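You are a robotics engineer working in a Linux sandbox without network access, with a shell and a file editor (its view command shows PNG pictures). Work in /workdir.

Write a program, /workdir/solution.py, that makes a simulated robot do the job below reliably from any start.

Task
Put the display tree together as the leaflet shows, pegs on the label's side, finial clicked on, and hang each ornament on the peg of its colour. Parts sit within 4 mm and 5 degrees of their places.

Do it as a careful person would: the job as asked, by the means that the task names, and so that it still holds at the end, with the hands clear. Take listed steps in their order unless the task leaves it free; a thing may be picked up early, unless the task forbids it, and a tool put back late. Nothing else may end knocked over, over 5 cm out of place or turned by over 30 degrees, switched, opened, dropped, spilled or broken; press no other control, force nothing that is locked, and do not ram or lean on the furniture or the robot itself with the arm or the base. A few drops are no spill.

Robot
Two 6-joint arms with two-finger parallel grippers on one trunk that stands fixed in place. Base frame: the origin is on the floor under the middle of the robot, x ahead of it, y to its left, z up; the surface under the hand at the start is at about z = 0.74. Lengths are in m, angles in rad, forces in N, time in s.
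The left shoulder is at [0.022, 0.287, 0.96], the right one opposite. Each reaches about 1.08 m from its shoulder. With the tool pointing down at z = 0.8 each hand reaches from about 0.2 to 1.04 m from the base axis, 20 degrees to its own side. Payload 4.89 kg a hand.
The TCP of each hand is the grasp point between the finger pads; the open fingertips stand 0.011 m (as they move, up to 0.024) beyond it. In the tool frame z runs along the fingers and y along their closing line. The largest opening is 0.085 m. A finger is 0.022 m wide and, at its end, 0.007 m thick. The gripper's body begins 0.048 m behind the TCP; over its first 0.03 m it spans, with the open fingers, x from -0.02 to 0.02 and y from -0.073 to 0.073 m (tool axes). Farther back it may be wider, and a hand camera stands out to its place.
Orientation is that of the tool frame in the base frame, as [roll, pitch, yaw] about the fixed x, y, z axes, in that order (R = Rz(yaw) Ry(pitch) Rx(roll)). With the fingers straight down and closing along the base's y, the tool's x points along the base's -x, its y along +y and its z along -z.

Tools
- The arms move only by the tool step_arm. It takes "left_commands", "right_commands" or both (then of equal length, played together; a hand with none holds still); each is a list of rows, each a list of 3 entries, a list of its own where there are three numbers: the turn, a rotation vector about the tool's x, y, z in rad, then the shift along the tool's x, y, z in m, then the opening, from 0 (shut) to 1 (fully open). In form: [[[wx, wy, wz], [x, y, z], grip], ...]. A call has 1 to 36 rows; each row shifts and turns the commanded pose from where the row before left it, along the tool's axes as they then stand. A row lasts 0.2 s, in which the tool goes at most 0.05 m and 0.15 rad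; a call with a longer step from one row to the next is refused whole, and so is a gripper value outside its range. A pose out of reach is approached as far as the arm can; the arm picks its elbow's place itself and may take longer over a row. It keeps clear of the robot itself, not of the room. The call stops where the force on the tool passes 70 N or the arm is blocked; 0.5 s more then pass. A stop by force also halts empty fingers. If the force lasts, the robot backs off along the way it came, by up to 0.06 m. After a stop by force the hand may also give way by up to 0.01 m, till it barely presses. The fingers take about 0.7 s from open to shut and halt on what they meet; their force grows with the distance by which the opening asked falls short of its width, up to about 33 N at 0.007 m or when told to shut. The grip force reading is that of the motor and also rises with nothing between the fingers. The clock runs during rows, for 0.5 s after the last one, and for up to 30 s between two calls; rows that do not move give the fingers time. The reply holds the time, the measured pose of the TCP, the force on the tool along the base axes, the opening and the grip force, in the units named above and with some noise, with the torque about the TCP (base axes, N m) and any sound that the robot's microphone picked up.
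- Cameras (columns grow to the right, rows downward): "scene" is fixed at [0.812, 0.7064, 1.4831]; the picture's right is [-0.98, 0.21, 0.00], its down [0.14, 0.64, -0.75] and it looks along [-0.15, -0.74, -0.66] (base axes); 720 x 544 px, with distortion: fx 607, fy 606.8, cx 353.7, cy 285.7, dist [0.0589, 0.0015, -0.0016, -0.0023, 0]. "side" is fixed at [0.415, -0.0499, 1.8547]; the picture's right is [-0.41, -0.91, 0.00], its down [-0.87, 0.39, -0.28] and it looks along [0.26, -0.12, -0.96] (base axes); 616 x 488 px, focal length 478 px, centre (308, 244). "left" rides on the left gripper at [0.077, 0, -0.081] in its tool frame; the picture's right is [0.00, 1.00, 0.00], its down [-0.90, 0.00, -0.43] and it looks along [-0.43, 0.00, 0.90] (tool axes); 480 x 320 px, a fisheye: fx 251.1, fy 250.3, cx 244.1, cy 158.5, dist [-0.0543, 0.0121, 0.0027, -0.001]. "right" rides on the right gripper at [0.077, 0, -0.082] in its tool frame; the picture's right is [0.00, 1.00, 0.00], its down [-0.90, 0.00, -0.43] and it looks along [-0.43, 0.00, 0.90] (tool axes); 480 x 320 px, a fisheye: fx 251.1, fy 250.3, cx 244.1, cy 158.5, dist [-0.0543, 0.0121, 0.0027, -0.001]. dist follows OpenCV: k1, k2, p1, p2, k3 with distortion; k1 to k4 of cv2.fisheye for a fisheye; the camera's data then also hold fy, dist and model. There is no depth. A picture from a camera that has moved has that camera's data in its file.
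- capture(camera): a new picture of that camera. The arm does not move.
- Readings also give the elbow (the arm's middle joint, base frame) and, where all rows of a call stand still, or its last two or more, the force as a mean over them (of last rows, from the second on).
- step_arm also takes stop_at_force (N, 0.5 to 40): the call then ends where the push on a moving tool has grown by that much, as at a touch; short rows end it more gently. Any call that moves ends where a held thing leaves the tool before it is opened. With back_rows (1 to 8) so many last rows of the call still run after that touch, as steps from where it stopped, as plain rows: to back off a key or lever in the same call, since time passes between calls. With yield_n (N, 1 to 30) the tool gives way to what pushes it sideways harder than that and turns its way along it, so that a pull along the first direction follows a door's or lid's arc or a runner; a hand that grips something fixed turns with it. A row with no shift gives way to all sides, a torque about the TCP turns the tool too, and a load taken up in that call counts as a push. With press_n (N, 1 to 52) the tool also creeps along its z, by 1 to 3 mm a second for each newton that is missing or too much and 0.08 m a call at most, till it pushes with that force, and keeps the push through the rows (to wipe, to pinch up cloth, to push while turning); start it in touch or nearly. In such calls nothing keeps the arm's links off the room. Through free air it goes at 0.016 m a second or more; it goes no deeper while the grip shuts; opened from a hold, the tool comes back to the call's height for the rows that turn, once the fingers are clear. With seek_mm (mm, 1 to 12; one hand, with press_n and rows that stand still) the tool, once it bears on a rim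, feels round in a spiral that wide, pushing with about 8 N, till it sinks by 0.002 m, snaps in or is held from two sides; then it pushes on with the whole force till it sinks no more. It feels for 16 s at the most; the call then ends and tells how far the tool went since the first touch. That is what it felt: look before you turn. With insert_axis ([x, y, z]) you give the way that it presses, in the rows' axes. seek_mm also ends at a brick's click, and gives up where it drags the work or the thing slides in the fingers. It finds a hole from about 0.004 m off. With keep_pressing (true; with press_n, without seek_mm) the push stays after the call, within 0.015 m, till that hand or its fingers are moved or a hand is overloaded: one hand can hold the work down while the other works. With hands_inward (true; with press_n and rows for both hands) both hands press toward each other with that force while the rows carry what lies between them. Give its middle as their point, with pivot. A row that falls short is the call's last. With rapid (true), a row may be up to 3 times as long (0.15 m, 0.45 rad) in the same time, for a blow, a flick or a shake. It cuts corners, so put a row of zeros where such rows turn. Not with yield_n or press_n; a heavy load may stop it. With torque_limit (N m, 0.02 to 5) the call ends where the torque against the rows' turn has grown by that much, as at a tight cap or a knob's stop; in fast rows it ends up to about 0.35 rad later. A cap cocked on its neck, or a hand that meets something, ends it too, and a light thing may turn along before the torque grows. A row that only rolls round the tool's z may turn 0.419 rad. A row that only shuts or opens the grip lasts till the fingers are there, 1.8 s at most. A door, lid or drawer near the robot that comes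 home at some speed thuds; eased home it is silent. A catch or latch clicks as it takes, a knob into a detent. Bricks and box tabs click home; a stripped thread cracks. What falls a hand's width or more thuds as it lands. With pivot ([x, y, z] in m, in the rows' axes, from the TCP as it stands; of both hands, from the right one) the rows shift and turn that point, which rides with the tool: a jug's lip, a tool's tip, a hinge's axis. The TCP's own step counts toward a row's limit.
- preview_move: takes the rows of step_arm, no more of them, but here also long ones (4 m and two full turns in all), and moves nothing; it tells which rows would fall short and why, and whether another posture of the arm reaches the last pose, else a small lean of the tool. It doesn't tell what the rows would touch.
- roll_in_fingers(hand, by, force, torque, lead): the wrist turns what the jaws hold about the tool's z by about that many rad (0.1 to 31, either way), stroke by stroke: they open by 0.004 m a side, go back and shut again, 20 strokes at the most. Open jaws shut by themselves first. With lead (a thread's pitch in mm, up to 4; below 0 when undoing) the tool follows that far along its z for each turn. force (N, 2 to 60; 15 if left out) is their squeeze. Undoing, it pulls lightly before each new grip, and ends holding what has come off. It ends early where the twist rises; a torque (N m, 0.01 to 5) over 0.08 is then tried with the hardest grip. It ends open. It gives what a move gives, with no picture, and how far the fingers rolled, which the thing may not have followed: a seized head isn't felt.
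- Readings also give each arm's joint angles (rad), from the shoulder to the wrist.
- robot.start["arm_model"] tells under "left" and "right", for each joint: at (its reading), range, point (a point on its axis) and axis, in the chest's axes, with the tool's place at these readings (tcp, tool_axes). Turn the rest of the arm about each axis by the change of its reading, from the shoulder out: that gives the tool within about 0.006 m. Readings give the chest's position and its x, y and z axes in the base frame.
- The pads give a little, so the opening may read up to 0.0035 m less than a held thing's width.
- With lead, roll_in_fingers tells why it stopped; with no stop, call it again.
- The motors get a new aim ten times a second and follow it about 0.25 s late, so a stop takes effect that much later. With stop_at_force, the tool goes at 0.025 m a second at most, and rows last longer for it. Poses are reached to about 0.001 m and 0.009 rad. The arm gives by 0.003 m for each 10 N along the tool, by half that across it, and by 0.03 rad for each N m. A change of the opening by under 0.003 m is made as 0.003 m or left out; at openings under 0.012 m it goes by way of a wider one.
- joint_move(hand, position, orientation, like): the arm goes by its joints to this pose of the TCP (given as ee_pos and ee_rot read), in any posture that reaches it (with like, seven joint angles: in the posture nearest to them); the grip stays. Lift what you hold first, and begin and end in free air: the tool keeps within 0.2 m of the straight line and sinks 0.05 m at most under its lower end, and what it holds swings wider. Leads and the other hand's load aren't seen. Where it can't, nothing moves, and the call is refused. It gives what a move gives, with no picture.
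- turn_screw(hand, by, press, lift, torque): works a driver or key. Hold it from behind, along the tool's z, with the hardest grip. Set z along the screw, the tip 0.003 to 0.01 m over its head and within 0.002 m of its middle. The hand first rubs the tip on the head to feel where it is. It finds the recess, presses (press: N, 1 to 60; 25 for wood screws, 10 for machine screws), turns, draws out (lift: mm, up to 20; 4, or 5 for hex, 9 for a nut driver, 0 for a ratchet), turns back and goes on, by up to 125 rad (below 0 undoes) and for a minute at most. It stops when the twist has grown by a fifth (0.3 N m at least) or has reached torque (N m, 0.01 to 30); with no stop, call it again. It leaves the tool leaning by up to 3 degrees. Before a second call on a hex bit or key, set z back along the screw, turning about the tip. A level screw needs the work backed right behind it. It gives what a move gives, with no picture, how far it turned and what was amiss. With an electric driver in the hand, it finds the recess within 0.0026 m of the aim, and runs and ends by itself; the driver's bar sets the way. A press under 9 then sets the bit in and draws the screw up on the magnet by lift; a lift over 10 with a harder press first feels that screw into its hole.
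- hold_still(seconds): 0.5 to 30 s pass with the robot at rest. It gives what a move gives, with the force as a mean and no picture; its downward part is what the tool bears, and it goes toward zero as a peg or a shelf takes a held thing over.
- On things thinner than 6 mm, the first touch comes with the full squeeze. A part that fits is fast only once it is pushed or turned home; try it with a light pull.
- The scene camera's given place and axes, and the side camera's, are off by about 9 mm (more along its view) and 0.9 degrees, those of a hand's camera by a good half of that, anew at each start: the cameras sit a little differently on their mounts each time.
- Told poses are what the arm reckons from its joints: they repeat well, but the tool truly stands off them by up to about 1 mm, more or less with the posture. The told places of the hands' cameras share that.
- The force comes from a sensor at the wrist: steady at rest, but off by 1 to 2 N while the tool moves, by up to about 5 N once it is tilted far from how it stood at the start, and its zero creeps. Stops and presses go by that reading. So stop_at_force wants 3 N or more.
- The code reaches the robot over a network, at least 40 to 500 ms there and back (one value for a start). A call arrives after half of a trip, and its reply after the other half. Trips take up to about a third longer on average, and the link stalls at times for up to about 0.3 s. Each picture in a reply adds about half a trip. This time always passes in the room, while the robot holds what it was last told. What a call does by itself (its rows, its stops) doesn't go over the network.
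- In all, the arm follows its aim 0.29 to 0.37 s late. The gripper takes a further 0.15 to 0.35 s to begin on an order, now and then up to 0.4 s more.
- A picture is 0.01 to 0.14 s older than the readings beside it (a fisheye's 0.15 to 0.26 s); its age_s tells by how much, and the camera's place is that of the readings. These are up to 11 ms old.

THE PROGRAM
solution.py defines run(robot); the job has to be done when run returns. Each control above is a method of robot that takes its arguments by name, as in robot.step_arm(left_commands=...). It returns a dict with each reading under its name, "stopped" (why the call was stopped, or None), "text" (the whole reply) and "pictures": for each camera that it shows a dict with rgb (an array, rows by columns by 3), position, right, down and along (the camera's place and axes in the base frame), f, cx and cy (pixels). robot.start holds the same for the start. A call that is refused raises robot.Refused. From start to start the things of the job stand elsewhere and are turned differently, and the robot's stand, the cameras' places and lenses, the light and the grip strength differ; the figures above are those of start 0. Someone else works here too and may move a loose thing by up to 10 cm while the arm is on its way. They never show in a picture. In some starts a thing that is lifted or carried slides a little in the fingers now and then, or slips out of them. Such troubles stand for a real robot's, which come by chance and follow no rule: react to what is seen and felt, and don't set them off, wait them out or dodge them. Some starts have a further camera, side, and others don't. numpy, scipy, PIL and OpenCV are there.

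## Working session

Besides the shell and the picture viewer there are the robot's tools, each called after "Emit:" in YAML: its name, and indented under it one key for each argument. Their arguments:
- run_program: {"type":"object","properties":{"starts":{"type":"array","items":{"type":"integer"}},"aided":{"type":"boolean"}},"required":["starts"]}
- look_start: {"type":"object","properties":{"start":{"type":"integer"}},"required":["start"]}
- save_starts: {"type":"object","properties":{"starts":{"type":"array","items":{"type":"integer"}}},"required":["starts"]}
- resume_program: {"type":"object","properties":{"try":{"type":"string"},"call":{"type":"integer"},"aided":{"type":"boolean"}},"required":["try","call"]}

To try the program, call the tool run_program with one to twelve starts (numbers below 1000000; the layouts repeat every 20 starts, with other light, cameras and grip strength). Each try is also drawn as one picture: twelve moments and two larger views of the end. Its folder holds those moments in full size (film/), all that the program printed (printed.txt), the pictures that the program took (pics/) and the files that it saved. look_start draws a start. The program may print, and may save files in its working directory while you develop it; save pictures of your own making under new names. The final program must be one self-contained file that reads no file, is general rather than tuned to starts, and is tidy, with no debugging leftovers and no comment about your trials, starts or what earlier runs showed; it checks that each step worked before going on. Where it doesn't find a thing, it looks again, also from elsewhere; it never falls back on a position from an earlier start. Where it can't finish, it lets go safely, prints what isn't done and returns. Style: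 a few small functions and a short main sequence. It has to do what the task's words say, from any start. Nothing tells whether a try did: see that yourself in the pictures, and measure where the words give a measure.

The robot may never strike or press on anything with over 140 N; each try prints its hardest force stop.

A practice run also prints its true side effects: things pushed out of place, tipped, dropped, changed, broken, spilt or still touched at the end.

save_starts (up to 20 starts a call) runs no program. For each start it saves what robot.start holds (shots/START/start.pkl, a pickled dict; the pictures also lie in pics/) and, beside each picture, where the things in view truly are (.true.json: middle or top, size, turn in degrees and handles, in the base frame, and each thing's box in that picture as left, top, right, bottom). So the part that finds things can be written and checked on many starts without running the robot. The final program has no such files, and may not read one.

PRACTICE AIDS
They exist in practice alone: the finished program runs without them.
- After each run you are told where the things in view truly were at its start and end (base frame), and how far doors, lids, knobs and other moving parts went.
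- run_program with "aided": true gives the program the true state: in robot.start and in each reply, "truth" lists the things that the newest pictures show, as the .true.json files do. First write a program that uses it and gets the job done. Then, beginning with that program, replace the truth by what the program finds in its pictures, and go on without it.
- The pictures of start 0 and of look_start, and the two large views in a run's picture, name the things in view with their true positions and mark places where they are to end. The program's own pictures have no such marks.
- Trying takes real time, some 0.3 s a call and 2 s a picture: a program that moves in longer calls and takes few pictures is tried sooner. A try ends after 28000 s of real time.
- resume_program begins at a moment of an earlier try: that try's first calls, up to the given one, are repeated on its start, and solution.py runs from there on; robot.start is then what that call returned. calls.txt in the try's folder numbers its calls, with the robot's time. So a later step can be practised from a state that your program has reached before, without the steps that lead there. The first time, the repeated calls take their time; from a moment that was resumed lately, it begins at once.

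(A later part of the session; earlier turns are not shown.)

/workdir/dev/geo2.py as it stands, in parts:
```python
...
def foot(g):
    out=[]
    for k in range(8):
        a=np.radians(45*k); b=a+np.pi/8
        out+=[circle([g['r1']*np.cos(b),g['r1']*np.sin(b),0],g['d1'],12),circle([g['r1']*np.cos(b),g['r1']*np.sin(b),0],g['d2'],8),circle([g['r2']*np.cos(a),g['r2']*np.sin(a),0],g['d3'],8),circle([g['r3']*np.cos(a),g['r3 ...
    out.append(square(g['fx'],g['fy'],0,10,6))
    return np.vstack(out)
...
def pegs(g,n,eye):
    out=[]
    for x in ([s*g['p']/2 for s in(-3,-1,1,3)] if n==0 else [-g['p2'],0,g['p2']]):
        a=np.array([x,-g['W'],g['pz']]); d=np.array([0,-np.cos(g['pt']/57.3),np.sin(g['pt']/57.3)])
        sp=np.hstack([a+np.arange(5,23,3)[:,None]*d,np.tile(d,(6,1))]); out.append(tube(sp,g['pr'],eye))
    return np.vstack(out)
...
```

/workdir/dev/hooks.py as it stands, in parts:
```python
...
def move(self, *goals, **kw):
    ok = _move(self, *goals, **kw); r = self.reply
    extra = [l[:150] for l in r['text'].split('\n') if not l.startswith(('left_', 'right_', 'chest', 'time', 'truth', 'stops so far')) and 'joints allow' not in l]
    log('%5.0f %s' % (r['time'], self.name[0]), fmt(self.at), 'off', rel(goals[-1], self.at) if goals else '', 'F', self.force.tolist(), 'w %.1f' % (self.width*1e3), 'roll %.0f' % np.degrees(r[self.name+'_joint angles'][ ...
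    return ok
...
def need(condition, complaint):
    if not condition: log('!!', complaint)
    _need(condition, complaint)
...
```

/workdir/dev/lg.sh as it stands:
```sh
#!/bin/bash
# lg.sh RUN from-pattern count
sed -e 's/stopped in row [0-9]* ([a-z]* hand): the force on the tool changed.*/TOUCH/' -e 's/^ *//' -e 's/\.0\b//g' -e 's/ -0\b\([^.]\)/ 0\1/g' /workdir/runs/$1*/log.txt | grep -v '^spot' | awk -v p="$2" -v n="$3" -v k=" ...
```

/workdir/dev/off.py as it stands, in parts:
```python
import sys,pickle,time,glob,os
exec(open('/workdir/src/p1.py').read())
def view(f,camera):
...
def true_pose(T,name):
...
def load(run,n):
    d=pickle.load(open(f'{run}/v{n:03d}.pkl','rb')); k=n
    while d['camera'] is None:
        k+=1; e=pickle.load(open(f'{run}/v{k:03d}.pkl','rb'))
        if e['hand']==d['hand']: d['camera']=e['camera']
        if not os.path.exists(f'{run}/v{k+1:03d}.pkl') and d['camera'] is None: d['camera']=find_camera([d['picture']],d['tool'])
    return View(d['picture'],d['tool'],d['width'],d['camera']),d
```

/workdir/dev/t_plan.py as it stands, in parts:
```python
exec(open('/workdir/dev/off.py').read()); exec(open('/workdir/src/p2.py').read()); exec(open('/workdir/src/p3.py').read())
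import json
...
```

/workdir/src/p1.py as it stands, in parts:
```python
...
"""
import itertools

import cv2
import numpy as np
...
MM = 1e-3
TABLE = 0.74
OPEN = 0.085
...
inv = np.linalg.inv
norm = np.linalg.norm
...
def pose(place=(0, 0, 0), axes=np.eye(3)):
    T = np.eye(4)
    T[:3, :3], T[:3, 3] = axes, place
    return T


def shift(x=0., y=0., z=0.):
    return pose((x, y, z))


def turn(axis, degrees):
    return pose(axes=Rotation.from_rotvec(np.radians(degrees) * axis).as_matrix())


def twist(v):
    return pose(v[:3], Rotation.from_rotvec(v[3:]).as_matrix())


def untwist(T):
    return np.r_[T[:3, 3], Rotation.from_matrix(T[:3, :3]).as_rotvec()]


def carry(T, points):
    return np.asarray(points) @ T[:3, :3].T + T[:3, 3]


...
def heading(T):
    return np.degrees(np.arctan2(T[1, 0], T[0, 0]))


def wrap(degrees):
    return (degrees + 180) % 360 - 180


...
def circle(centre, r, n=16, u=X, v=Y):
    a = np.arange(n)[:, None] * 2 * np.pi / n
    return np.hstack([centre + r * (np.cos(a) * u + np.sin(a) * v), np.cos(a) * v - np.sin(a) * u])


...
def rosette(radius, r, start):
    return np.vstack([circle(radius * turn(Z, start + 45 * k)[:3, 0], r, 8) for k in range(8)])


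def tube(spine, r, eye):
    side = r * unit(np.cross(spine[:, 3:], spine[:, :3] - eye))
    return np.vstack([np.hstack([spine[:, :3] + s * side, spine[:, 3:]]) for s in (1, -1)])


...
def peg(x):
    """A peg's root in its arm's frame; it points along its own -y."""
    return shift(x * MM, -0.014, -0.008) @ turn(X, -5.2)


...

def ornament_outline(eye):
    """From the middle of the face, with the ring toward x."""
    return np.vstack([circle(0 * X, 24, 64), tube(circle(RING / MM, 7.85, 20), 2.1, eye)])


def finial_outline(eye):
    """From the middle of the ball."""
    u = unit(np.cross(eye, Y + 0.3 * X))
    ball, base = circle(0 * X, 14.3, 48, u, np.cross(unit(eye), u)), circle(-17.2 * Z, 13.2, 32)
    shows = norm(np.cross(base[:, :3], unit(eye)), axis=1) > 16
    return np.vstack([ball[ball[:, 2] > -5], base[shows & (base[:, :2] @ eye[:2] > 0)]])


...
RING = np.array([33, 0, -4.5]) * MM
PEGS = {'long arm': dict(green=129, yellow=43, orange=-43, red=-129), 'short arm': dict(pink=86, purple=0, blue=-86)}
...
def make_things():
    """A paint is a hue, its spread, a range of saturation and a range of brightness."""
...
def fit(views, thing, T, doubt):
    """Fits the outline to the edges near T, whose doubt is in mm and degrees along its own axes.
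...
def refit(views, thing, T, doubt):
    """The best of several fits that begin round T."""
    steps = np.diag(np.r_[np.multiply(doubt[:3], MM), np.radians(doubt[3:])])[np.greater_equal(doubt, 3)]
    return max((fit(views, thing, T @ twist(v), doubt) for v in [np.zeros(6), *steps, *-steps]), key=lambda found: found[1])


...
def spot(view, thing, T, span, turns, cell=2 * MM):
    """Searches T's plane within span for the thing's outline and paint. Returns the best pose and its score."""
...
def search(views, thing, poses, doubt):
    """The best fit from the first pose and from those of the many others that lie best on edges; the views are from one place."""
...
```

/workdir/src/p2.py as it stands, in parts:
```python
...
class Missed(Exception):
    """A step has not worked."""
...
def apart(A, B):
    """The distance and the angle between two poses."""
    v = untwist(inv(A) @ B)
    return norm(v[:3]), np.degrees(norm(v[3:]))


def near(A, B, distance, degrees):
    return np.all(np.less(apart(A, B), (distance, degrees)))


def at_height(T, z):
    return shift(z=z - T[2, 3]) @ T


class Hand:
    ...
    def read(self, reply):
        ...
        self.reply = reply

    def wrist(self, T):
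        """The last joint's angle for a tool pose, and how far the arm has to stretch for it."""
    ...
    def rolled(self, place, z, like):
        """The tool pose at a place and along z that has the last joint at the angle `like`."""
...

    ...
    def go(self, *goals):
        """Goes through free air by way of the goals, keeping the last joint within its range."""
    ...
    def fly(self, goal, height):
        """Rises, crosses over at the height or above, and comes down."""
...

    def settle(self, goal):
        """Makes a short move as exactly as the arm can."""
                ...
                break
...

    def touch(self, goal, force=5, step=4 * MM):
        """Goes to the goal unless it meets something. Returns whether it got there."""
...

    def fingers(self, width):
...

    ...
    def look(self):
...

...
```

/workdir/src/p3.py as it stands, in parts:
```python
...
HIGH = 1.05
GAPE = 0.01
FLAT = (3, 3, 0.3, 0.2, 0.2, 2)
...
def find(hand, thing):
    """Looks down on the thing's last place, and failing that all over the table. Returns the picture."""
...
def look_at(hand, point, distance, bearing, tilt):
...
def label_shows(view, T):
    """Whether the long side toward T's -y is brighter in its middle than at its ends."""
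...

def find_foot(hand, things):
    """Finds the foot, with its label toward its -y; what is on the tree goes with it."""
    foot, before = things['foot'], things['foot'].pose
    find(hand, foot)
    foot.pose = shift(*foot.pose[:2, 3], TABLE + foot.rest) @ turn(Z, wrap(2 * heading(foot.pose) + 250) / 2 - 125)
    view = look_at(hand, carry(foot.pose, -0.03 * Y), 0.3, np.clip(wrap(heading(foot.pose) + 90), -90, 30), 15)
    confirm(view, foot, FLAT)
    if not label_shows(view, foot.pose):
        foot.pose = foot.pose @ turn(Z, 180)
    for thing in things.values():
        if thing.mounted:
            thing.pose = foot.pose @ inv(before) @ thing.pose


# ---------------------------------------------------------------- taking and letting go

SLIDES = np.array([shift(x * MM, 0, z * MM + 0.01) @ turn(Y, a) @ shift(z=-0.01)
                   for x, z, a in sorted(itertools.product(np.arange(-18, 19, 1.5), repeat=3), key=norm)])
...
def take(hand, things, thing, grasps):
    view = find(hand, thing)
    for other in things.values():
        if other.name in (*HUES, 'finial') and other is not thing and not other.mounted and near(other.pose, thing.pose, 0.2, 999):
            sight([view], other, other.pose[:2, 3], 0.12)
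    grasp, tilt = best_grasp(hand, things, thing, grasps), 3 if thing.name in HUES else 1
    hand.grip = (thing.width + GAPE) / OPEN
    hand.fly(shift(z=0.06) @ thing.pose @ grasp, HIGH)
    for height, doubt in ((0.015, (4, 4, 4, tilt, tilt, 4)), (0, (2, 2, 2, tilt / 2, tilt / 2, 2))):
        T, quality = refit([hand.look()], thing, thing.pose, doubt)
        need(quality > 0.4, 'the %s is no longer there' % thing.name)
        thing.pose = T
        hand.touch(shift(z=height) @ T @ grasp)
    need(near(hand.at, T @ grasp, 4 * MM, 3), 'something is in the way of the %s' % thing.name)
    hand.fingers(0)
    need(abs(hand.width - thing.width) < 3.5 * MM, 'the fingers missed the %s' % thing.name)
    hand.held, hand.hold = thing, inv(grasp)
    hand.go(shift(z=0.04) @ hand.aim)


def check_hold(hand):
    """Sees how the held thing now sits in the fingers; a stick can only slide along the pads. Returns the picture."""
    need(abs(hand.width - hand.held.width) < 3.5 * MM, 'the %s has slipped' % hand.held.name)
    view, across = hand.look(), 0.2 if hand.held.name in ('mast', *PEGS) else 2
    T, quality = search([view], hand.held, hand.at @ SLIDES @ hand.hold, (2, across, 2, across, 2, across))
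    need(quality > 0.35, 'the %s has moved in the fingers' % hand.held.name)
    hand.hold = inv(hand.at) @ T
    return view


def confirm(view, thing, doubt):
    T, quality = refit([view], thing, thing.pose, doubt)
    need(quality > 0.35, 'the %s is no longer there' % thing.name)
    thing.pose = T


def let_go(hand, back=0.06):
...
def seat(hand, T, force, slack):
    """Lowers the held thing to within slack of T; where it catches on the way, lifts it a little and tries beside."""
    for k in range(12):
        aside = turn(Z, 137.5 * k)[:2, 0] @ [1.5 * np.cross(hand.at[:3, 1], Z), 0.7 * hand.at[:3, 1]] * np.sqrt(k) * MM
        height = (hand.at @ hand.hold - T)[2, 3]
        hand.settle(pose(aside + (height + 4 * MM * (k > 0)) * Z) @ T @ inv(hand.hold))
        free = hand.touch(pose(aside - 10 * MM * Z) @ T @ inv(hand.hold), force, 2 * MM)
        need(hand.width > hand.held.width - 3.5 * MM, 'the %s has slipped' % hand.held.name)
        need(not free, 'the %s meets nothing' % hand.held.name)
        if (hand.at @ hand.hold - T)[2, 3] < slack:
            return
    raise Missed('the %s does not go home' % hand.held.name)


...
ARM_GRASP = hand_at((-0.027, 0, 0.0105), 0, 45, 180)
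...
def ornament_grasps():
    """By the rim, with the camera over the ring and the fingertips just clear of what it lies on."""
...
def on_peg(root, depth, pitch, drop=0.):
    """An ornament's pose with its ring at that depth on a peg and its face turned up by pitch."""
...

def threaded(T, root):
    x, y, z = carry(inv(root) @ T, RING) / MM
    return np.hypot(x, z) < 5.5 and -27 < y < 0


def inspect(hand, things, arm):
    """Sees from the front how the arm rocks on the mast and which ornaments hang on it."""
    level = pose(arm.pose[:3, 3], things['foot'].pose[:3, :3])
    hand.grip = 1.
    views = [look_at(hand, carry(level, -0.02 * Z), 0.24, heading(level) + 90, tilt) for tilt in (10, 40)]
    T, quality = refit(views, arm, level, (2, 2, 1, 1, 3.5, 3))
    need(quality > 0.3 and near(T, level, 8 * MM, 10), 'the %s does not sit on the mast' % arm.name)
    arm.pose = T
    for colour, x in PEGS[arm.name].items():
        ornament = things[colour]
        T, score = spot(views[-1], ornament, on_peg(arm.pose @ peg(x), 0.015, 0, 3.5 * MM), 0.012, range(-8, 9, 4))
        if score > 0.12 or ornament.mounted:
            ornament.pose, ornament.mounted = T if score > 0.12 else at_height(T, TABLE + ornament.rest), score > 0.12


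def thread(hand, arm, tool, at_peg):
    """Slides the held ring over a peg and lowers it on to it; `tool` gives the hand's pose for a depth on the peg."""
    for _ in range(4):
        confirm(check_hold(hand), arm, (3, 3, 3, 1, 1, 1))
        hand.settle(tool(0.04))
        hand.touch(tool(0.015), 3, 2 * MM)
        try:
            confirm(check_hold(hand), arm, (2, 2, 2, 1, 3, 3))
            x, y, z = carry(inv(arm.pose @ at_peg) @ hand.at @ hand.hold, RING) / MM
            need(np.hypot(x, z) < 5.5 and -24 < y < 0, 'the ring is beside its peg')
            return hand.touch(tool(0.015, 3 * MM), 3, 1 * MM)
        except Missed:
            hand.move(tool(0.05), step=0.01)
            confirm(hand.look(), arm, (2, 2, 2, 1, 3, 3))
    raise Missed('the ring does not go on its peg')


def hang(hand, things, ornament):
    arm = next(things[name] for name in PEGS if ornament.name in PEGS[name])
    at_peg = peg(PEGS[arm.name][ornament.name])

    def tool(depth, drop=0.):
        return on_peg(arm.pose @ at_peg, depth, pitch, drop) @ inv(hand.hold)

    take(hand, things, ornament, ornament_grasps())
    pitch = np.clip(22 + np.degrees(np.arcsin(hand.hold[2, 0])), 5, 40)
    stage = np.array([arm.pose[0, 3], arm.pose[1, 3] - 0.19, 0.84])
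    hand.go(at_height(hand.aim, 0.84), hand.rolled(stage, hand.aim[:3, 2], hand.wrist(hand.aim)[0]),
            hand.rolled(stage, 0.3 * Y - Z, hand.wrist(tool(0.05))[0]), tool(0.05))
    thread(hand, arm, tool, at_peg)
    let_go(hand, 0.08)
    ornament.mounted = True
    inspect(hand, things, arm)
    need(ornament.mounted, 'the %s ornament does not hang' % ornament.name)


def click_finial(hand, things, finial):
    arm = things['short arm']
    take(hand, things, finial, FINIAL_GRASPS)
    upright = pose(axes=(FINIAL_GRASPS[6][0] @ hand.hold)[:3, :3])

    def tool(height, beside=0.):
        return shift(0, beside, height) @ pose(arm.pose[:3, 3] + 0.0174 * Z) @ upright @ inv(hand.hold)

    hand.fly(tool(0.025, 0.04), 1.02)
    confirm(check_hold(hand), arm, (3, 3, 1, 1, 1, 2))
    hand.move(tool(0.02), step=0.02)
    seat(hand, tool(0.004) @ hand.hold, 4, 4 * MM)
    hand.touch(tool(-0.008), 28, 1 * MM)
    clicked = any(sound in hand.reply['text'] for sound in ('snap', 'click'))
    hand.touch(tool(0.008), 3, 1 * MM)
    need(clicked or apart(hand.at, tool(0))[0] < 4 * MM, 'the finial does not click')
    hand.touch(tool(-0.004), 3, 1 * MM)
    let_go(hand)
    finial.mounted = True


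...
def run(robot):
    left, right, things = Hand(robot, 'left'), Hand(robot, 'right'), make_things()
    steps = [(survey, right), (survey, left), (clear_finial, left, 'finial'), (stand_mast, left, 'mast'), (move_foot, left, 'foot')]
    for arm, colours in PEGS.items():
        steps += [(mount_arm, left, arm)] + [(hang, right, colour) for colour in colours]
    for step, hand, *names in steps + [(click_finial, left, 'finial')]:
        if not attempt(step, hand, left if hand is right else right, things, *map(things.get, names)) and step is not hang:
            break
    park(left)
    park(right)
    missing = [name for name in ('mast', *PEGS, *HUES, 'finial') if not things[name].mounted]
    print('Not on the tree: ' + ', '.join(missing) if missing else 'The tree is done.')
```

```bash
cd /workdir; dev/lg.sh 020_start21 "== stand_mast" 105 | cut -c1-150 | awk 'NR<34 || NR>52'; grep -h hung runs/020_*/log.txt | awk '{print $NF}' | sort | uniq -c | awk '{printf "%s×%s ",$2,$1}'
```

```text
== stand_mast mast
34 l [809 51.6 1050.4|179.9 5 179.8] off (0.4 0.4 -0.4|-0.2 0 0.1) F [0.1, 0.3, 0] w 85.3 roll 17
fit v7 foot [845.1 52 768.4|84.2 0 0.1] moved (0.8 -0.6 -1.6|0.1 0 -0.8) q 0.70 TRUE [0.846, 0.052, 0.755] yaw -96 tilt 0 z [0.74, 0.77]
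37 l [705.4 71.3 947.6|174.1 15.2 -179.9] off (0.2 0.3 -0.4|0.1 -0.2 0.1) F [0.8, 0.5, -0.4] w 85.3 roll 13
fit v8 foot [845.3 51.5 769.9|-96.1 0 -0] moved (0.5 0.2 -0.1|-0 0 -0.3) q 0.48 TRUE [0.846, 0.052, 0.755] yaw -96 tilt 0 z [0.74, 0.77]
label ratio 3.91 [845.3 51.5 769.9|-96.1 0 -0] TRUE [0.846, 0.052, 0.755] yaw -96 tilt 0 z [0.74, 0.77]
40 l [698.5 268 1050|-179.8 -0.1 179.9] off (0.7 0.5 0|-0.1 0.1 -0.2) F [0.5, -0.2, -0.2] w 85.3 roll 2
fit v9 mast [699 259.1 754.3|-90.2 -0.1 0] moved (0.9 -0.2 -0.7|0 -0.1 -0.2) q 0.66 TRUE [0.7, 0.253, 0.755] yaw -90 tilt 90 z [0.745, 0.765]
fit v9 finial [699.1 93.9 758.5|-0 0 -0] moved (-0.3 1.2 -0.5|-0 0 -0) q 0.92 TRUE [0.7, 0.095, 0.761] yaw 90 tilt 0 z [0.745, 0.776]
48 l [697.9 302 832.1|89.9 -44.9 -179.9] off (0.5 -1.2 -0.7|0.1 0 -0) F [-0.1, 0.9, -0.1] w 29.6 roll -72
fit v10 mast [700 260.1 753.9|-90 -0.1 0] moved (-0.9 1.1 -0.4|-0 0 0.2) q 0.70 TRUE [0.7, 0.253, 0.755] yaw -90 tilt 90 z [0.745, 0.765]
52 l [699.2 302.8 786.6|89.9 -44.9 -179.9] off (0.3 -0.8 -0.8|0 0 0.1) F [-0.1, 0.8, 0] w 29.6 roll -72
fit v11 mast [699.8 259.7 754.1|-90.1 -0.1 0] moved (0.3 -0.2 0.2|-0 0 -0.1) q 0.63 TRUE [0.7, 0.253, 0.755] yaw -90 tilt 90 z [0.745, 0.765]
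54 l [699.5 302.9 772|89.9 -44.9 -179.9] off (0.8 -0.4 -0.5|0.1 0 0) F [-0.3, 0.9, 0.2] w 29.6 roll -72
56 l [699.5 302.9 772.1|89.9 -44.9 -179.9] off  F [-0.2, 1, 0.8] w 20.1 roll -72
57 l [699.5 302.2 811.6|89.9 -44.9 -179.9] off (-0 -0.4 -0.8|0.1 0 0) F [-0.2, 0.9, -1.1] w 20.1 roll -72
63 l [847.1 68.1 910.2|84 45.1 -179.9] off (-0.4 0 0|-0 -0.1 0) F [1.1, -0.7, 0.5] w 20.1 roll -94
fit v12 mast [845 47.2 950.9|82.6 -89 -178.7] moved (-2.3 0.1 -4.1|-0 -0.9 0) q 1.00 TRUE [0.846, 0.051, 0.96] yaw 84 tilt 0 z [0.848, 1.072]
fit v12 foot [845.8 52.3 769.7|-95.8 0.1 0] moved (-0.9 0.4 -0.2|0 0.2 0.3) q 0.65 TRUE [0.846, 0.052, 0.755] yaw -96 tilt 0 z [0.74, 0.77]
65 l [847.3 73.4 840.9|84.3 43.9 -179.9] off (-0.7 -0.5 0|-0 0.1 0) F [0.5, -0.8, 0] w 20.1 roll -94
66 l [847.3 73.4 841.1|84.3 43.9 -179.9] off (-0.5 -0.5 0.2|-0 0.1 0) F [0.8, -0.6, 0] w 20.1 roll -94
67 l [848.5 73.7 840.8|84.3 43.9 -179.9] off (-0 0.7 0.1|-0 0.1 0) F [0.5, -0.9, 0.3] w 20.1 roll -94
70 l [848.6 73.9 832.2|84.3 43.9 -180] off (-20.6 0.7 -21.5|-0.1 0.1 0) F [0.9, -0.7, 1.8] w 20.1 roll -94 TOUCH
71 l [848.1 75.2 835.5|84.3 43.9 -179.9] off (0.7 -0.4 0.3|-0 0.1 0) F [0.8, -0.7, -0.4] w 20.1 roll -94
72 l [848.1 74 836.6|84.3 43.9 -179.9] off (-1 -0.2 0.3|-0 0.1 0) F [1.4, -0.8, 0.1] w 20.1 roll -94
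73 l [849 75 835.8|84.3 43.9 -179.9] off (0.4 0.6 0.1|-0 0.1 0) F [0.7, -0.9, 0.5] w 20.1 roll -94
75 l [849 75.3 832.2|84.3 43.9 -180] off (-20.4 0.5 -21.8|-0.1 0.1 0) F [0.7, -0.6, 2] w 20.1 roll -94 TOUCH
76 l [846.1 73.5 836|84.3 43.9 -179.9] off (-0.1 -0.7 0.3|-0 0.1 0) F [1.2, -0.1, -0.1] w 20.1 roll -94
77 l [847 73.8 835.6|84.3 43.9 -179.9] off (0.4 0.1 0.4|-0 0.1 0) F [0.8, -0.6, 0.2] w 20.1 roll -94
79 l [847.2 74.1 832.1|84.3 43.9 -180] off (-20.4 0.3 -21.6|-0.1 0.1 0) F [1.5, -0.6, 1.2] w 20.1 roll -94 TOUCH
80 l [848.6 71.9 835.8|84.6 44.4 -179.5] off (-0 0 0.4|0.2 -0.4 -0.2) F [0.9, -0.6, 0.2] w 20.1 roll -94
82 l [848.7 72.2 832.1|84.6 44.3 -179.6] off (-20.6 0 -21.4|0.1 -0.3 -0.2) F [1.2, -0.8, 2] w 20.1 roll -94 TOUCH
83 l [847.7 76.4 835.8|84.3 43.7 180] off (-0 -0.2 0.6|-0.1 0.3 0) F [1.1, -0.8, -0.1] w 20.1 roll -94
117 l [698.6 298.7 792|89.8 -46.1 -179.6] off (-0.1 -1.1 -1.9|0.3 0.3 0.1) F [0.1, 1.5, -0.1] w 20.1 roll -70
120 l [698.3 298 772.8|89.8 -46.1 -179.6] off (0.7 -1.4 -3.6|0.3 0.3 0.1) F [0.1, 1.7, 0.7] w 20.1 roll -70 TOUCH
122 l [698.3 298 772.8|89.8 -46.1 -179.7] off  F [0, 1.1, 0.4] w 36 roll -70
124 l [698.4 254.4 814.5|89.8 -46.1 -179.7] off (-0.2 -0.2 -0.3|-0.1 -0.1 0) F [0.1, 1.4, -0.5] w 36 roll -66
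126 l [698.4 254.5 814.4|89.8 -46.1 -179.7] off  F [0.1, 1.3, -0.7] w 44.9 roll -66
127 l [698.5 233 865.2|89.8 -46.1 -179.7] off (-0.1 -0.2 -0.1|-0.1 -0.1 0) F [0, 1.2, -0.6] w 44.9 roll -64
134 l [809.4 52.3 1050.4|179.9 5.2 -180] off (1.4 0 -0.5|0 -0.2 0.1) F [0.7, 0.9, 0.3] w 44.9 roll 17
fit v13 foot [845 51.9 768.4|84.1 0 0.1] moved (-0.5 0.7 -1.6|0.1 0 -0.9) q 0.68 TRUE [0.846, 0.052, 0.755] yaw -96 tilt 0 z [0.74, 0.77]
136 l [705.1 70.9 947.4|173.9 15.2 -179.9] off (0.5 -0.1 -0.3|0.2 -0.2 0.2) F [0.7, 0.6, 0] w 44.9 roll 12
fit v14 foot [845 52.1 769.9|-95.4 0 0] moved (-0.2 -0.1 -0.1|-0 0 0.5) q 0.47 TRUE [0.846, 0.052, 0.755] yaw -96 tilt 0 z [0.74, 0.77]
label ratio 3.71 [845 52.1 769.9|-95.4 0 0] TRUE [0.846, 0.052, 0.755] yaw -96 tilt 0 z [0.74, 0.77]
140 l [697.2 258 1049.8|179.8 0.2 -179.9] off (1.2 0.3 0.2|0.1 -0.2 0.2) F [0.6, -0.4, 0.4] w 44.9 roll 2
fit v15 mast [697.2 254.9 753.8|-90.2 -0.1 0] moved (2.9 -1.2 -1.2|-0 -0.1 -0.2) q 0.72 TRUE [0.698, 0.249, 0.755] yaw -90 tilt 90 z [0.745, 0.765]
fit v15 finial [698.5 93.7 758.6|0 0 -0] moved (-0.6 -0.2 -0.4|-0 0 0) q 0.94 TRUE [0.7, 0.095, 0.761] yaw 90 tilt 0 z [0.745, 0.776]
147 l [696.9 298.1 830.8|89.7 -44.8 179.8] off (0.2 -0.4 0.1|-0.3 -0.1 0.1) F [-0.2, 0.8, 0.2] w 29.9 roll -72
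fit v16 mast [698.2 255.7 753.2|-90.1 0 0] moved (-0.9 1 -0.6|0 0.1 0) q 0.67 TRUE [0.698, 0.249, 0.755] yaw -90 tilt 90 z [0.745, 0.765]
151 l [698.6 298.8 785.8|89.7 -44.8 179.8] off (0.4 0.3 -0.3|-0.3 -0.2 0.2) F [0.5, 0.9, 0.2] w 29.9 roll -72
fit v17 mast [698.4 256 753.5|-90.2 0.1 0] moved (-0.3 0.1 0.2|0 0 0) q 0.65 TRUE [0.698, 0.249, 0.755] yaw -90 tilt 90 z [0.745, 0.765]
153 l [698.5 298.5 770.9|89.7 -44.8 179.8] off (-0.1 0 -0.6|-0.3 -0.2 0.1) F [-0.1, 0.9, 0.1] w 29.9 roll -72
155 l [698.5 298.5 770.9|89.7 -44.8 179.8] off  F [-0.2, 0.9, 0.1] w 20.1 roll -72
156 l [698.3 298.7 810.6|89.7 -44.8 179.8] off (-0.1 -0.2 -0.2|-0.3 -0.2 0.1) F [-0.1, 0.7, -1] w 20.1 roll -72
162 l [845.7 68.9 910.9|84.3 45 179.8] off (-0.8 -0.9 -0.5|0 0 0.3) F [1, -1.1, 0.2] w 20.1 roll -93
fit v18 mast [843.9 51.4 953.1|103.4 -89.5 161] moved (-0.8 0 -0.6|-0 -0.5 0) q 0.98 TRUE [0.844, 0.053, 0.961] yaw 84 tilt 0 z [0.849, 1.073]
fit v18 foot [845.8 52.6 769.7|-95.6 0.1 0] moved (-0.5 0.8 -0.2|0 0.1 -0.2) q 0.59 TRUE [0.846, 0.052, 0.755] yaw -96 tilt 0 z [0.74, 0.77]
164 l [846.9 70.6 839.1|84.3 44.8 179.8] off (-0.2 -0.7 -0.4|-0.1 -0.4 0.1) F [1.2, -1.3, 0.2] w 20.1 roll -93
165 l [846.9 70.5 840.1|84.3 44.9 179.8] off (-0.6 -0.6 -0.6|-0.1 -0.5 0.1) F [1.4, -1.1, 0] w 20.1 roll -93
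166 l [847.9 70.6 839.1|84.3 44.9 179.8] off (0.2 0.3 -0.1|-0.1 -0.5 0.1) F [1.2, -1.2, 0.2] w 20.1 roll -93
168 l [847.9 70.6 831.8|84.3 44.8 179.8] off (-21.6 0.3 -22.4|-0.1 -0.4 0.1) F [1, -0.6, 1.4] w 20.1 roll -93 TOUCH
169 l [847.8 70.6 835.7|84.4 44.3 -180] off (-0.5 -0.2 0.8|0 0.1 0) F [1.4, -1.2, -0.3] w 20.1 roll -93
170 l [847.7 71.6 835.9|84.4 44.3 -180] off (0.1 -0.4 -0.1|0 0.1 0) F [1.4, -0.8, -0.1] w 20.1 roll -93
172 l [847.9 71.7 832|84.4 44.3 179.9] off (-21.8 -0.2 -22.5|-0.1 0.1 0) F [1.2, -1.1, 1.3] w 20.1 roll -93 TOUCH
173 l [847 70.2 835|84.4 44.3 -180] off (0.6 0.5 0.7|0 0.1 0) F [1.3, -1, -0.4] w 20.1 roll -93
174 l [845.7 69.9 836.6|84.4 44.3 -180] off (-0.8 -0.8 -0.1|0 0.1 0) F [1.3, -1.1, -0.2] w 20.1 roll -93
176 l [846.8 71.6 835.5|84.4 44.3 -180] off (1.2 0.1 -0.6|0 0.1 0) F [1.2, -1.2, -0.1] w 20.1 roll -93
177 l [847.1 69.5 836.1|84.4 44.3 -180] off (-0.6 0.6 0.4|0 0.1 0) F [1.3, -1.2, -0.2] w 20.1 roll -93
179 l [847.3 69.9 831.9|84.2 44.5 179.7] off (-22.1 0.8 -22|-0.1 0 0.2) F [1.5, -1.3, 0.7] w 20.1 roll -93 TOUCH
180 l [847.4 68.5 835.3|84.7 44.6 -179.6] off (0.2 -0.9 0.7|0.1 -0.2 -0.2) F [1, -0.9, -0.2] w 20.1 roll -93
181 l [848.4 68.6 836.3|84.7 44.6 -179.6] off (-0.4 0.1 -0.2|0.1 -0.2 -0.2) F [1.1, -1.6, -0.1] w 20.1 roll -93
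183 l [848.5 67.9 830.9|84.6 44.9 -179.5] off (-21.7 0.2 -21|0.4 -0.5 -0.1) F [-0.4, -3, 1.5] w 20.1 roll -93 TOUCH
184 l [847.7 74.6 834.7|84.2 43.8 -179.9] off (1.1 0 -0.6|0.2 0.7 0.1) F [1.4, -1.4, -0.2] w 20.1 roll -94
185 l [847.9 73.6 835.6|84.2 43.8 -179.9] off (-0.2 0.3 -0.6|0.2 0.7 0.1) F [1.3, -0.8, -0.1] w 20.1 roll -94
187 l [847.9 73.6 832|84.1 44 -180] off (-21.7 0.3 -22.5|0.2 0.4 0.2) F [1.4, -1.2, 1.4] w 20.1 roll -94 TOUCH
188 l [846 67.6 835.2|84.6 44 -180] off (0.4 -0.4 0.6|-0.1 0.4 -0.2) F [1.7, -0.9, -0.2] w 20.1 roll -92
189 l [846.8 67.6 836.5|84.6 44 -180] off (-0.5 0.4 -0.4|-0.1 0.4 -0.2) F [1, -1.1, -0.4] w 20.1 roll -92
190 l [845.8 67.3 835.4|84.6 44 -180] off (0 -0.6 0.6|-0.1 0.4 -0.2) F [1.2, -0.8, -0.4] w 20.1 roll -92
191 l [846.9 67.6 836.2|84.6 44 -180] off (-0.3 0.5 -0.2|-0.1 0.4 -0.2) F [1.1, -0.8, -0.2] w 20.1 roll -92
195 l [846.9 67.6 810|84.5 44.8 179.8] off (-6.5 0.5 -6.6|-0.3 -0.4 -0.1) F [1.4, -2.1, 1.1] w 20.1 roll -93 TOUCH
197 l [847 68.2 809.3|84.7 44.1 -179.9] off  F [1.2, -1.3, 0.7] w 36 roll -93
199 l [852.3 124.1 867.2|84.6 44.1 179.9] off (-0 0.3 -0.6|0.1 0.7 0) F [1.5, -1.1, 0.1] w 36 roll -98
== move_foot foot
206 l [811.4 50.8 1049.3|-180 4.9 179.4] off (-0.5 -1.8 0.7|-0.6 0.1 0) F [0.8, 0.2, -0.1] w 36 roll 17
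fit v19 foot [844.8 52.2 768|84.1 0 0.2] moved (-0.3 -1.5 -2|0.2 0 -0.9) q 0.67 TRUE [0.846, 0.052, 0.755] yaw -96 tilt 0 z [0.74, 0.77]
209 l [706 70.1 947.6|174.2 15 179.4] off (-0.8 -1 -0.2|-0.6 0 -0.1) F [0.7, 0.9, 0.2] w 36 roll 13
0.00×20 0.01×5 0.02×2 0.33×1 0.34×2 0.35×1 0.41×1 0.42×3 0.43×1 0.44×3 0.45×1 0.46×6 0.47×4 0.48×6 0.49×7 0.50×4 0.51×4 0.52×2 0.53×1 0.54×1 
```

```bash
cd /workdir; for s in 20 22; do dev/lg.sh 020_start$s "== stand_mast" 60 | awk '/== move_foot/{exit} f{print} /w 20.1/{c++} c==2{f=1}' | cut -c1-150; done; dev/lg.sh 020_start22 "== mount_arm" 24 | cut -c1-170
```

```text
105 l [786 -44.1 911.6|-169.5 45.1 -179.7] off (-0.6 0.4 -1.9|0.2 -0.1 -0.2) F [2.6, 0.8, -1.4] w 20.1 roll 32
fit v16 mast [803.3 -40.8 953.7|178.2 -89.2 -167.9] moved (-0.9 0 -0.7|-0 -0.7 0) q 0.58 TRUE [0.806, -0.04, 0.959] yaw -170 tilt 0 z [0.847, 1.071]
fit v16 foot [804.1 -41.6 769.5|10.5 0.2 0] moved (0.3 -0.4 -0.3|-0 0.2 0.2) q 0.81 TRUE [0.804, -0.042, 0.755] yaw 10 tilt 0 z [0.74, 0.77]
107 l [785.9 -45.2 840.5|-169.4 44.3 -179.6] off (-0.9 -0.1 -1.6|0.3 -0.1 -0.1) F [1.6, 1.2, -0.9] w 20.1 roll 32
108 l [785.9 -44.8 842.7|-169.4 44.3 -179.6] off (-1.2 0.2 -1.8|0.3 -0.1 -0.1) F [2.3, 0.4, -1.3] w 20.1 roll 32
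110 l [786.1 -44.8 840.4|-169.4 44.3 -179.6] off (0.2 0.2 0|0.3 -0.1 -0.1) F [2.4, 0.6, -0.8] w 20.1 roll 32
112 l [785.1 -45.7 833.6|-169.2 44.5 -179.6] off (-22 -0.5 -24.5|0.2 -0.4 -0.2) F [-0.3, 1, 0.9] w 20.1 roll 33 TOUCH
113 l [785.6 -44.3 837.3|-169.5 44.2 179.9] off (-0.1 0.3 0.7|-0.1 0 -0) F [1.7, 1.1, -2.3] w 20.1 roll 32
114 l [785.6 -44.3 837.2|-169.5 44.2 179.9] off (-0 0.3 0.7|-0.1 0 -0) F [1.7, 1, -2.5] w 20.1 roll 32
115 l [785.2 -45.2 838.5|-169.5 44.2 179.9] off (-0.5 -0.5 -0.6|-0.1 0 -0) F [2.1, 1.4, -2.8] w 20.1 roll 33
116 l [785.4 -45.1 836.8|-169.5 44.2 179.9] off (0.5 -0.4 0.8|-0.1 0 -0) F [2.1, 0.5, -1.7] w 20.1 roll 33
120 l [784.9 -45 813.1|-169.6 44 179.9] off (-8.4 -0.2 -9.1|0 0.2 0.1) F [1, -1.2, 0.9] w 20.1 roll 33 TOUCH
122 l [785.4 -44 813.2|-169.6 44 -179.9] off  F [2, 0.5, -0.4] w 36 roll 32
124 l [731.1 -54.1 870.2|-169.6 44.1 -179.9] off (-0.4 0.9 1|0.2 -0.1 0) F [2.1, 1.4, -1.1] w 36 roll 35
== mount_arm long arm
180 l [741 -28 1013.2|179.8 19.8 -180] off (-0 0 0.2|0.1 0.2 0.2) F [1.3, 0.7, 0] w 85.3 roll 25
186 l [765.1 -13.3 1013.3|90 19.9 180] off (0.1 0.1 0|-0 0.1 0) F [0.5, 0.1, 0] w 85.3 roll -72
fit v23 mast [759.1 -30.4 853.1|131.8 -87.7 -130.8] moved (0.3 0 -1.1|-0.2 0 0.3) q 0.21 TRUE [0.76, -0.033, 0.86] yaw -179 tilt 0 z [0.748, 0.971]
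fit v23 mast [760.3 -32.6 852.9|95.1 -88.5 -94] moved (0 -2.2 0|-0.1 -0.1 0.1) q 0.38 TRUE [0.76, -0.033, 0.86] yaw -179 tilt 0 z [0.748, 0.971]
fit v23 mast [761.7 -32.6 852.9|43.3 -87.9 -41.9] moved (0 -2.2 0.7|0.2 0.1 0) q 0.24 TRUE [0.76, -0.033, 0.86] yaw -179 tilt 0 z [0.748, 0.971]
fit v23 mast [758.5 -34 852.9|178.4 -89.1 -177.2] moved (0.1 -1.4 -0.4|0 0.6 0.1) q 0.37 TRUE [0.76, -0.033, 0.86] yaw -179 tilt 0 z [0.748, 0.971]
fit v23 mast [760.3 -33.9 852.8|156.8 -89.9 -155.9] moved (-0 -1.3 0|-0.3 -0.1 0.1) q 0.52 TRUE [0.76, -0.033, 0.86] yaw -179 tilt 0 z [0.748, 0.971]
fit v23 mast [761.1 -33.9 852.8|3.9 -88.1 -2.7] moved (-0 -1.3 1.4|0 0.4 0.2) q 0.37 TRUE [0.76, -0.033, 0.86] yaw -179 tilt 0 z [0.748, 0.971]
fit v23 mast [759.5 -33.9 852.9|-178.4 -88.5 179.4] moved (0.1 0.9 -1.4|-0.2 0 1.6) q 0.38 TRUE [0.76, -0.033, 0.86] yaw -179 tilt 0 z [0.748, 0.971]
fit v23 mast [760.3 -33.9 852.8|177.5 -89.9 -176.6] moved (0 0.8 0|-0.3 -0.1 1.6) q 0.52 TRUE [0.76, -0.033, 0.86] yaw -179 tilt 0 z [0.748, 0.971]
fit v23 mast [761.1 -33.8 852.9|1.5 -88.1 -0.3] moved (0 0.9 1.3|-0.1 0.4 1.6) q 0.37 TRUE [0.76, -0.033, 0.86] yaw -179 tilt 0 z [0.748, 0.971]
191 l [629 220.9 1050.3|-179.9 -0.2 179.8] off (-0.1 -0.1 -0.3|-0.2 0.2 -0.1) F [0.4, -0.4, -0.6] w 85.3 roll 7
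fit v24 long arm [629 220.6 760.2|-88.2 0 0] moved (0.4 0 -0.8|0 0 -1.2) q 0.80 TRUE [0.614, 0.221, 0.753] yaw -88 tilt 0 z [0.745, 0.761]
fit v24 finial [687.5 102.1 758.8|-0 0 0] moved (0.6 1.8 -0.2|0 0 -0) q 0.92 TRUE [0.687, 0.104, 0.761] yaw -99 tilt 0 z [0.745, 0.776]
198 l [626.9 248.5 831.4|-88.1 -44.9 179.7] off (-0.2 1.2 -1.2|-0.3 -0.1 -0.1) F [1.8, 0.8, -0.4] w 38.4 roll 73
fit v25 long arm [629.1 220.7 760.7|-88.2 0.1 0] moved (-0.1 0.1 0.5|-0 0.1 0) q 0.92 TRUE [0.614, 0.221, 0.753] yaw -88 tilt 0 z [0.745, 0.761]
201 l [627.1 248.8 787.2|-88.1 -44.9 179.8] off (-0.2 1.1 -1.5|-0.1 0 -0.1) F [1.7, 0.5, -0.7] w 38.4 roll 73
fit v26 long arm [628.9 221.1 760.8|-88.1 0.1 0.1] moved (-0.4 -0.1 0.1|0.1 0 0.1) q 0.93 TRUE [0.614, 0.221, 0.753] yaw -88 tilt 0 z [0.745, 0.761]
203 l [627.4 248.8 772.4|-88.1 -44.9 179.8] off (0.2 0.6 -1.3|-0.2 0 -0.1) F [1.2, 0.5, -0.4] w 38.4 roll 73
206 l [627.4 248.8 772.6|-88.1 -44.9 179.8] off  F [1.4, 0.4, -0.1] w 27.9 roll 73
207 l [627.5 248.7 812.3|-88.1 -44.8 179.8] off (0.2 0.5 -1.1|-0.2 -0.1 -0.1) F [1.5, 0.6, -1.4] w 27.9 roll 73
221 l [733.3 -34.4 1015.6|1.1 -44.8 -179.9] off (0.4 0.1 0|0.1 -0.3 0.1) F [2, 1.2, -2.1] w 27.9 roll -156
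fit v27 long arm [761.1 -33.9 1003.9|1.2 0.3 0.1] moved (0.8 0 -1.2|0 0.1 0.1) q 0.82 TRUE [0.761, -0.049, 0.996] yaw 1 tilt 0 z [0.987, 1.004]
```

```bash
cd /workdir; python3 - <<'E'
import re
p=open('src/p1.py').read()
old=p[p.index('def ornament_outline'):p.index('def finial_outline')]
new='''def ornament_outline(eye):
    """From the middle of the face, with the ring toward x; from near by the dots and the back edge show too."""
    back = circle(-9 * Z, 24, 64)
    detail = [rosette(17.5, 3.1, 22.5), rosette(10.8, 2.2, 0), back[back[:, :2] @ eye[:2] / 24 - 24 > 0.25 * norm(eye)]]
    return np.vstack([circle(0 * X, 24, 64), tube(circle(RING / MM, 7.85, 20), 2.1, eye)] + detail * int(norm(eye) < 220))


'''
p=p.replace(old,new); open('src/p1.py','w').write(p)

p=open('src/p3.py').read()
def sub(a,b):
    global p
    assert p.count(a)==1,(p.count(a),a)
    p=p.replace(a,b)
sub('''    hand.held, hand.hold = thing, inv(grasp)
''','''    along_pads = untwist(inv(hand.at) @ T @ grasp) * [1, 0, 1, 0, 1, 0]
    hand.held, hand.hold = thing, twist(along_pads) @ inv(grasp)
''')
sub('''    T, quality = search([view], hand.held, hand.at @ SLIDES @ hand.hold, (2, across, 2, across, 2, across))
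    need(quality''','''    doubt = np.array([2, across, 2, across, 2, across])
    T, quality = fit([view], hand.held, hand.at @ hand.hold, doubt / 4)
    slid, better = search([view], hand.held, hand.at @ SLIDES @ hand.hold, doubt)
    if better > quality + 0.12:
        T, quality = fit([view], hand.held, slid, doubt)
    need(quality''')
sub('''    for k in range(12):
        aside = turn(Z, 137.5 * k)[:2, 0] @ [1.5 * np.cross(hand.at[:3, 1], Z), 0.7 * hand.at[:3, 1]]''','''    for k in range(20):
        aside = turn(Z, 137.5 * k)[:2, 0] @ [1.2 * np.cross(hand.at[:3, 1], Z), 0.5 * hand.at[:3, 1]]''')
sub('''        if thing.mounted:
            thing.pose = foot.pose @ inv(before) @ thing.pose''','''        if thing.mounted and not near(before, foot.pose, 4 * MM, 3):
            thing.pose = foot.pose @ inv(before) @ thing.pose''')
old=p[p.index('def thread('):p.index('def click_finial')]
new='''def thread(hand, arm, tool, at_peg):
    """Slides the held ring over a peg and lowers it on to it; `tool` gives the hand's pose for a depth on the peg."""
    for drop in np.array([0.5, 2.5, -1.5, 4.5]) * MM:
        confirm(check_hold(hand), arm, (3, 3, 1, 0.2, 1, 1))
        before = tool(0.04, drop)
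        hand.settle(before)
        hand.touch(tool(0.015, drop), 3, 2 * MM)
        try:
            confirm(check_hold(hand), arm, (2, 2, 1, 0.2, 3, 3))
            x, y, z = carry(inv(arm.pose @ at_peg) @ hand.at @ hand.hold, RING) / MM
            need(np.hypot(x, z) < 7 and -24 < y < 0, 'the ring is beside its peg')
            return hand.touch(tool(0.015, drop + 2.5 * MM), 3, 1 * MM)
        except Missed:
            hand.move(before, before @ shift(z=-0.01), step=0.01)
            confirm(hand.look(), arm, (2, 2, 1, 0.2, 3, 3))
    raise Missed('the ring does not go on its peg')


def hang(hand, things, ornament):
    arm = next(things[name] for name in PEGS if ornament.name in PEGS[name])
    at_peg = peg(PEGS[arm.name][ornament.name])

    def tool(depth, drop=0.):
        return on_peg(arm.pose @ at_peg, depth, pitch, drop) @ inv(hand.hold)

    if not ornament.mounted:
        take(hand, things, ornament, ornament_grasps())
        pitch = np.clip(22 + np.degrees(np.arcsin(hand.hold[2, 0])), 5, 40)
        stage = np.array([arm.pose[0, 3], arm.pose[1, 3] - 0.19, 0.84])
        hand.go(at_height(hand.aim, 0.84), hand.rolled(stage, hand.aim[:3, 2], hand.wrist(hand.aim)[0]),
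                hand.rolled(stage, 0.3 * Y - Z, hand.wrist(tool(0.05))[0]), tool(0.05))
        thread(hand, arm, tool, at_peg)
        let_go(hand, 0.08)
        ornament.mounted = True
    inspect(hand, things, arm)
    need(ornament.mounted, 'the %s ornament does not hang' % ornament.name)


def square_arm(hand, things, arm):
    """Sets the arm level and in line with the foot if it has swung within its play; the grasp lies between two pegs."""
    grasp = shift(min(PEGS[arm.name].values()) * MM + 0.06) @ ARM_GRASP
    if askew(things, arm) < 2.5:
        return
    hand.grip = (arm.width + GAPE) / OPEN
    hand.fly(shift(z=0.03) @ arm.pose @ grasp, HIGH)
    confirm(hand.look(), arm, (3, 3, 2, 1, 2, 2))
    need(hand.touch(arm.pose @ grasp), 'something is in the way of the %s' % arm.name)
    hand.fingers(0)
    hand.touch(pose(arm.pose[:3, 3], things['foot'].pose[:3, :3]) @ inv(arm.pose) @ hand.aim, 8, 1 * MM)
    hand.fingers(arm.width + GAPE)
    hand.move(shift(z=0.03) @ hand.aim)
    confirm(hand.look(), arm, (2, 2, 1, 1, 3, 3))
    need(askew(things, arm) < 2.5, 'the %s is askew' % arm.name)


'''
p=p.replace(old,new)
old=p[p.index('def threaded('):p.index('def inspect')]
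p=p.replace(old,'''def askew(things, arm):
    return apart(things['foot'].pose, arm.pose)[1]


''')
sub('''    T, quality = refit(views, arm, level, (2, 2, 1, 1, 3.5, 3))
''','''    confirm(views[0], things['foot'], FLAT)
    T, quality = refit(views, arm, level, (2, 2, 1, 1, 3.5, 3))
''')
sub('''[(hang, right, colour) for colour in colours]
''','''[(hang, right, colour) for colour in colours] + [(square_arm, left, arm)]
''')
sub("and step is not hang:","and step not in (hang, square_arm):")
open('src/p3.py','w').write(p)
E
cat > dev/t_footv.py <<'E'
exec(open('/workdir/dev/off.py').read())
th=make_things(); FLAT = (3, 3, 0.3, 0.2, 0.2, 2)
np.set_printoptions(precision=1,suppress=True,linewidth=200)
for run in sorted(glob.glob('runs/020_*')):
    F=pickle.load(open(run+'/fits.pkl','rb'))
    for n,name,T,P,q,doubt in F:
        if tuple(doubt)==(2,2,1,1,3.5,3):
            v,d=load(run,n-1); v1,_=load(run,n); G=true_pose(d['truth'],'foot'); s=''
            for vs in ([v],[v,v1]):
                A,q=refit(vs,th['foot'],G@shift(.002,-.002),FLAT); e=untwist(inv(G)@A); s+=f' {e[:2]*1e3} {np.degrees(e[5]):.1f} q{q:.2f}'
            print(run[-2:],n,name[:2],s,'spot %.2f'%spot(v,th['foot'],shift(*G[:3,3]),.1,range(0,180,5),2.5*MM)[1])
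E
python3 dev/t_footv.py
```

```text
20 35 lo  [-0.2 -0.1] 0.6 q0.64 [-0. -0.] 0.4 q0.54 spot 0.28
20 42 lo  [0.4 0.5] 0.3 q0.64 [0.3 0.6] 0.3 q0.55 spot 0.22
20 49 lo  [-0.5  0.4] 0.4 q0.54 [-0.2  0.6] 0.4 q0.47 spot 0.15
20 56 lo  [0.2 0.1] 0.3 q0.49 [0.3 0.2] 0.1 q0.42 spot 0.15
20 70 sh  [0.4 0.7] 0.6 q0.44 [0.4 0.6] 0.3 q0.47 spot 0.14
20 77 sh  [0.3 0.8] -0.2 q0.48 [0.4 0.9] -0.5 q0.48 spot 0.14
20 84 sh  [-0.2  1. ] 0.5 q0.52 [-0.4  0.9] 0.4 q0.48 spot 0.14
21 39 lo  [-0.7 -0.5] -0.8 q0.61 [-0.8 -0.4] -0.7 q0.50 spot 0.28
21 46 lo  [-0. -1.] -0.3 q0.53 [-0.  -0.9] -0.4 q0.47 spot 0.24
21 53 lo  [-0.4 -0.9] -0.2 q0.47 [-0.4 -0.8] -0.1 q0.42 spot 0.15
21 60 lo  [-0.2 -0.8] -0.4 q0.40 [-0.4 -0.2] 0.5 q0.39 spot 0.14
21 77 sh  [-0.2 -0.7] -0.6 q0.39 [-0.2 -0.9] -0.3 q0.40 spot 0.13
21 84 sh  [-1.8 -0.4] -0.5 q0.43 [-0.3 -0.4] -0.8 q0.42 spot 0.13
21 91 sh  [-0.8 -5.7] -0.1 q0.46 [-0.9 -0.9] -0.8 q0.43 spot 0.13
22 35 lo  [-0.4 -0.6] 0.2 q0.72 [-0.5 -0.4] 0.1 q0.67 spot 0.30
22 42 lo  [ 0.1 -1.2] 0.5 q0.64 [ 0.1 -0.6] 0.1 q0.60 spot 0.23
22 64 lo  [-0.4 -0.9] 0.6 q0.58 [-0.2 -0.2] -0.4 q0.56 spot 0.15
22 74 lo  [-0.4 -1.1] 0.2 q0.57 [-0.4 -0.5] -0.2 q0.53 spot 0.15
22 88 sh  [-0.8 -0.3] -0.1 q0.53 [-0.5 -0.4] 0.1 q0.52 spot 0.13
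22 98 sh  [-0.6 -0.3] -0.3 q0.59 [-0.3 -0.1] -0.5 q0.57 spot 0.14
22 105 sh  [-0.6 -0.3] -0.0 q0.54 [-0.5 -0.3] 0.0 q0.53 spot 0.13
```

```bash
cd /workdir; python3 - <<'E'
p=open('src/p3.py').read()
def sub(a,b):
    global p
    assert p.count(a)==1,(p.count(a),a)
    p=p.replace(a,b)
sub('''    confirm(views[0], things['foot'], FLAT)
    T, quality = refit(views, arm, level''','''    confirm(views, things['foot'], FLAT)
    T, quality = refit(views, arm, level''')
sub('''def confirm(view, thing, doubt):
    T, quality = refit([view], thing, thing.pose, doubt)
    need(quality > 0.35,''','''def confirm(views, thing, doubt):
    T, quality = refit(views, thing, thing.pose, doubt)
    need(quality > 0.3,''')
p=p.replace('confirm(hand.look(),','confirm([hand.look()],').replace('confirm(check_hold(hand),','confirm([check_hold(hand)],')
old=p[p.index('def find_foot'):p.index('# ---------------------------------------------------------------- taking')]
sub(old,'''def find_foot(hand, things):
    """Finds the foot, with its label toward its -y; what is on the tree goes with it."""
    foot, before = copy(things['foot']), things['foot'].pose
    find(hand, foot)
    foot.pose = shift(*foot.pose[:2, 3], TABLE + foot.rest) @ turn(Z, wrap(2 * heading(foot.pose) + 250) / 2 - 125)
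    view = look_at(hand, carry(foot.pose, -0.03 * Y), 0.3, np.clip(wrap(heading(foot.pose) + 90), -90, 30), 15)
    confirm([view], foot, FLAT)
    things['foot'].pose = foot.pose @ turn(Z, 0 if label_shows(view, foot.pose) else 180)
    for thing in things.values():
        if thing.mounted and not near(before, things['foot'].pose, 4 * MM, 3):
            thing.pose = things['foot'].pose @ inv(before) @ thing.pose


''')
sub('''    T, quality = refit(views, arm, level, (2, 2, 1, 1, 3.5, 3))
    need(quality > 0.3 and near(T, level, 8 * MM, 10), 'the %s does not sit on the mast' % arm.name)
    arm.pose = T
''','''    arm.pose = level
    confirm(views, arm, (2, 2, 1, 1, 3.5, 3))
''')
open('src/p3.py','w').write(p)
p=open('src/p1.py').read(); sub('import itertools\n','import itertools\nfrom copy import copy\n'); open('src/p1.py','w').write(p)
E
grep -n "find_foot" -B2 -A3 src/p3.py | sed -n 1,10p; sed -n '/^def attempt/,$p' src/p3.py
```

```text
86-
87-
88:def find_foot(hand, things):
89-    """Finds the foot, with its label toward its -y; what is on the tree goes with it."""
90-    foot, before = copy(things['foot']), things['foot'].pose
91-    find(hand, foot)
--
285-def stand_mast(hand, things, mast):
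286-    foot = things['foot']
287:    find_foot(hand, things)
def attempt(step, hand, other, things, *more):
    """Does a step with the other hand out of the way, afresh after each miss. Returns whether it worked."""
    for _ in range(5):
        try:
            park(other)
            step(hand, things, *more)
            return True
        except (Missed, hand.robot.Refused) as miss:
            print('Trying again:', miss)
            try:
                recover(hand)
            except (Missed, hand.robot.Refused):
                hand.held = None
                hand.fingers(OPEN)
    return False


def run(robot):
    left, right, things = Hand(robot, 'left'), Hand(robot, 'right'), make_things()
    steps = [(survey, right), (survey, left), (clear_finial, left, 'finial'), (stand_mast, left, 'mast'), (move_foot, left, 'foot')]
    for arm, colours in PEGS.items():
        steps += [(mount_arm, left, arm)] + [(hang, right, colour) for colour in colours] + [(square_arm, left, arm)]
    for step, hand, *names in steps + [(click_finial, left, 'finial')]:
        if not attempt(step, hand, left if hand is right else right, things, *map(things.get, names)) and step not in (hang, square_arm):
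            break
    park(left)
    park(right)
    missing = [name for name in ('mast', *PEGS, *HUES, 'finial') if not things[name].mounted]
    print('Not on the tree: ' + ', '.join(missing) if missing else 'The tree is done.')
```

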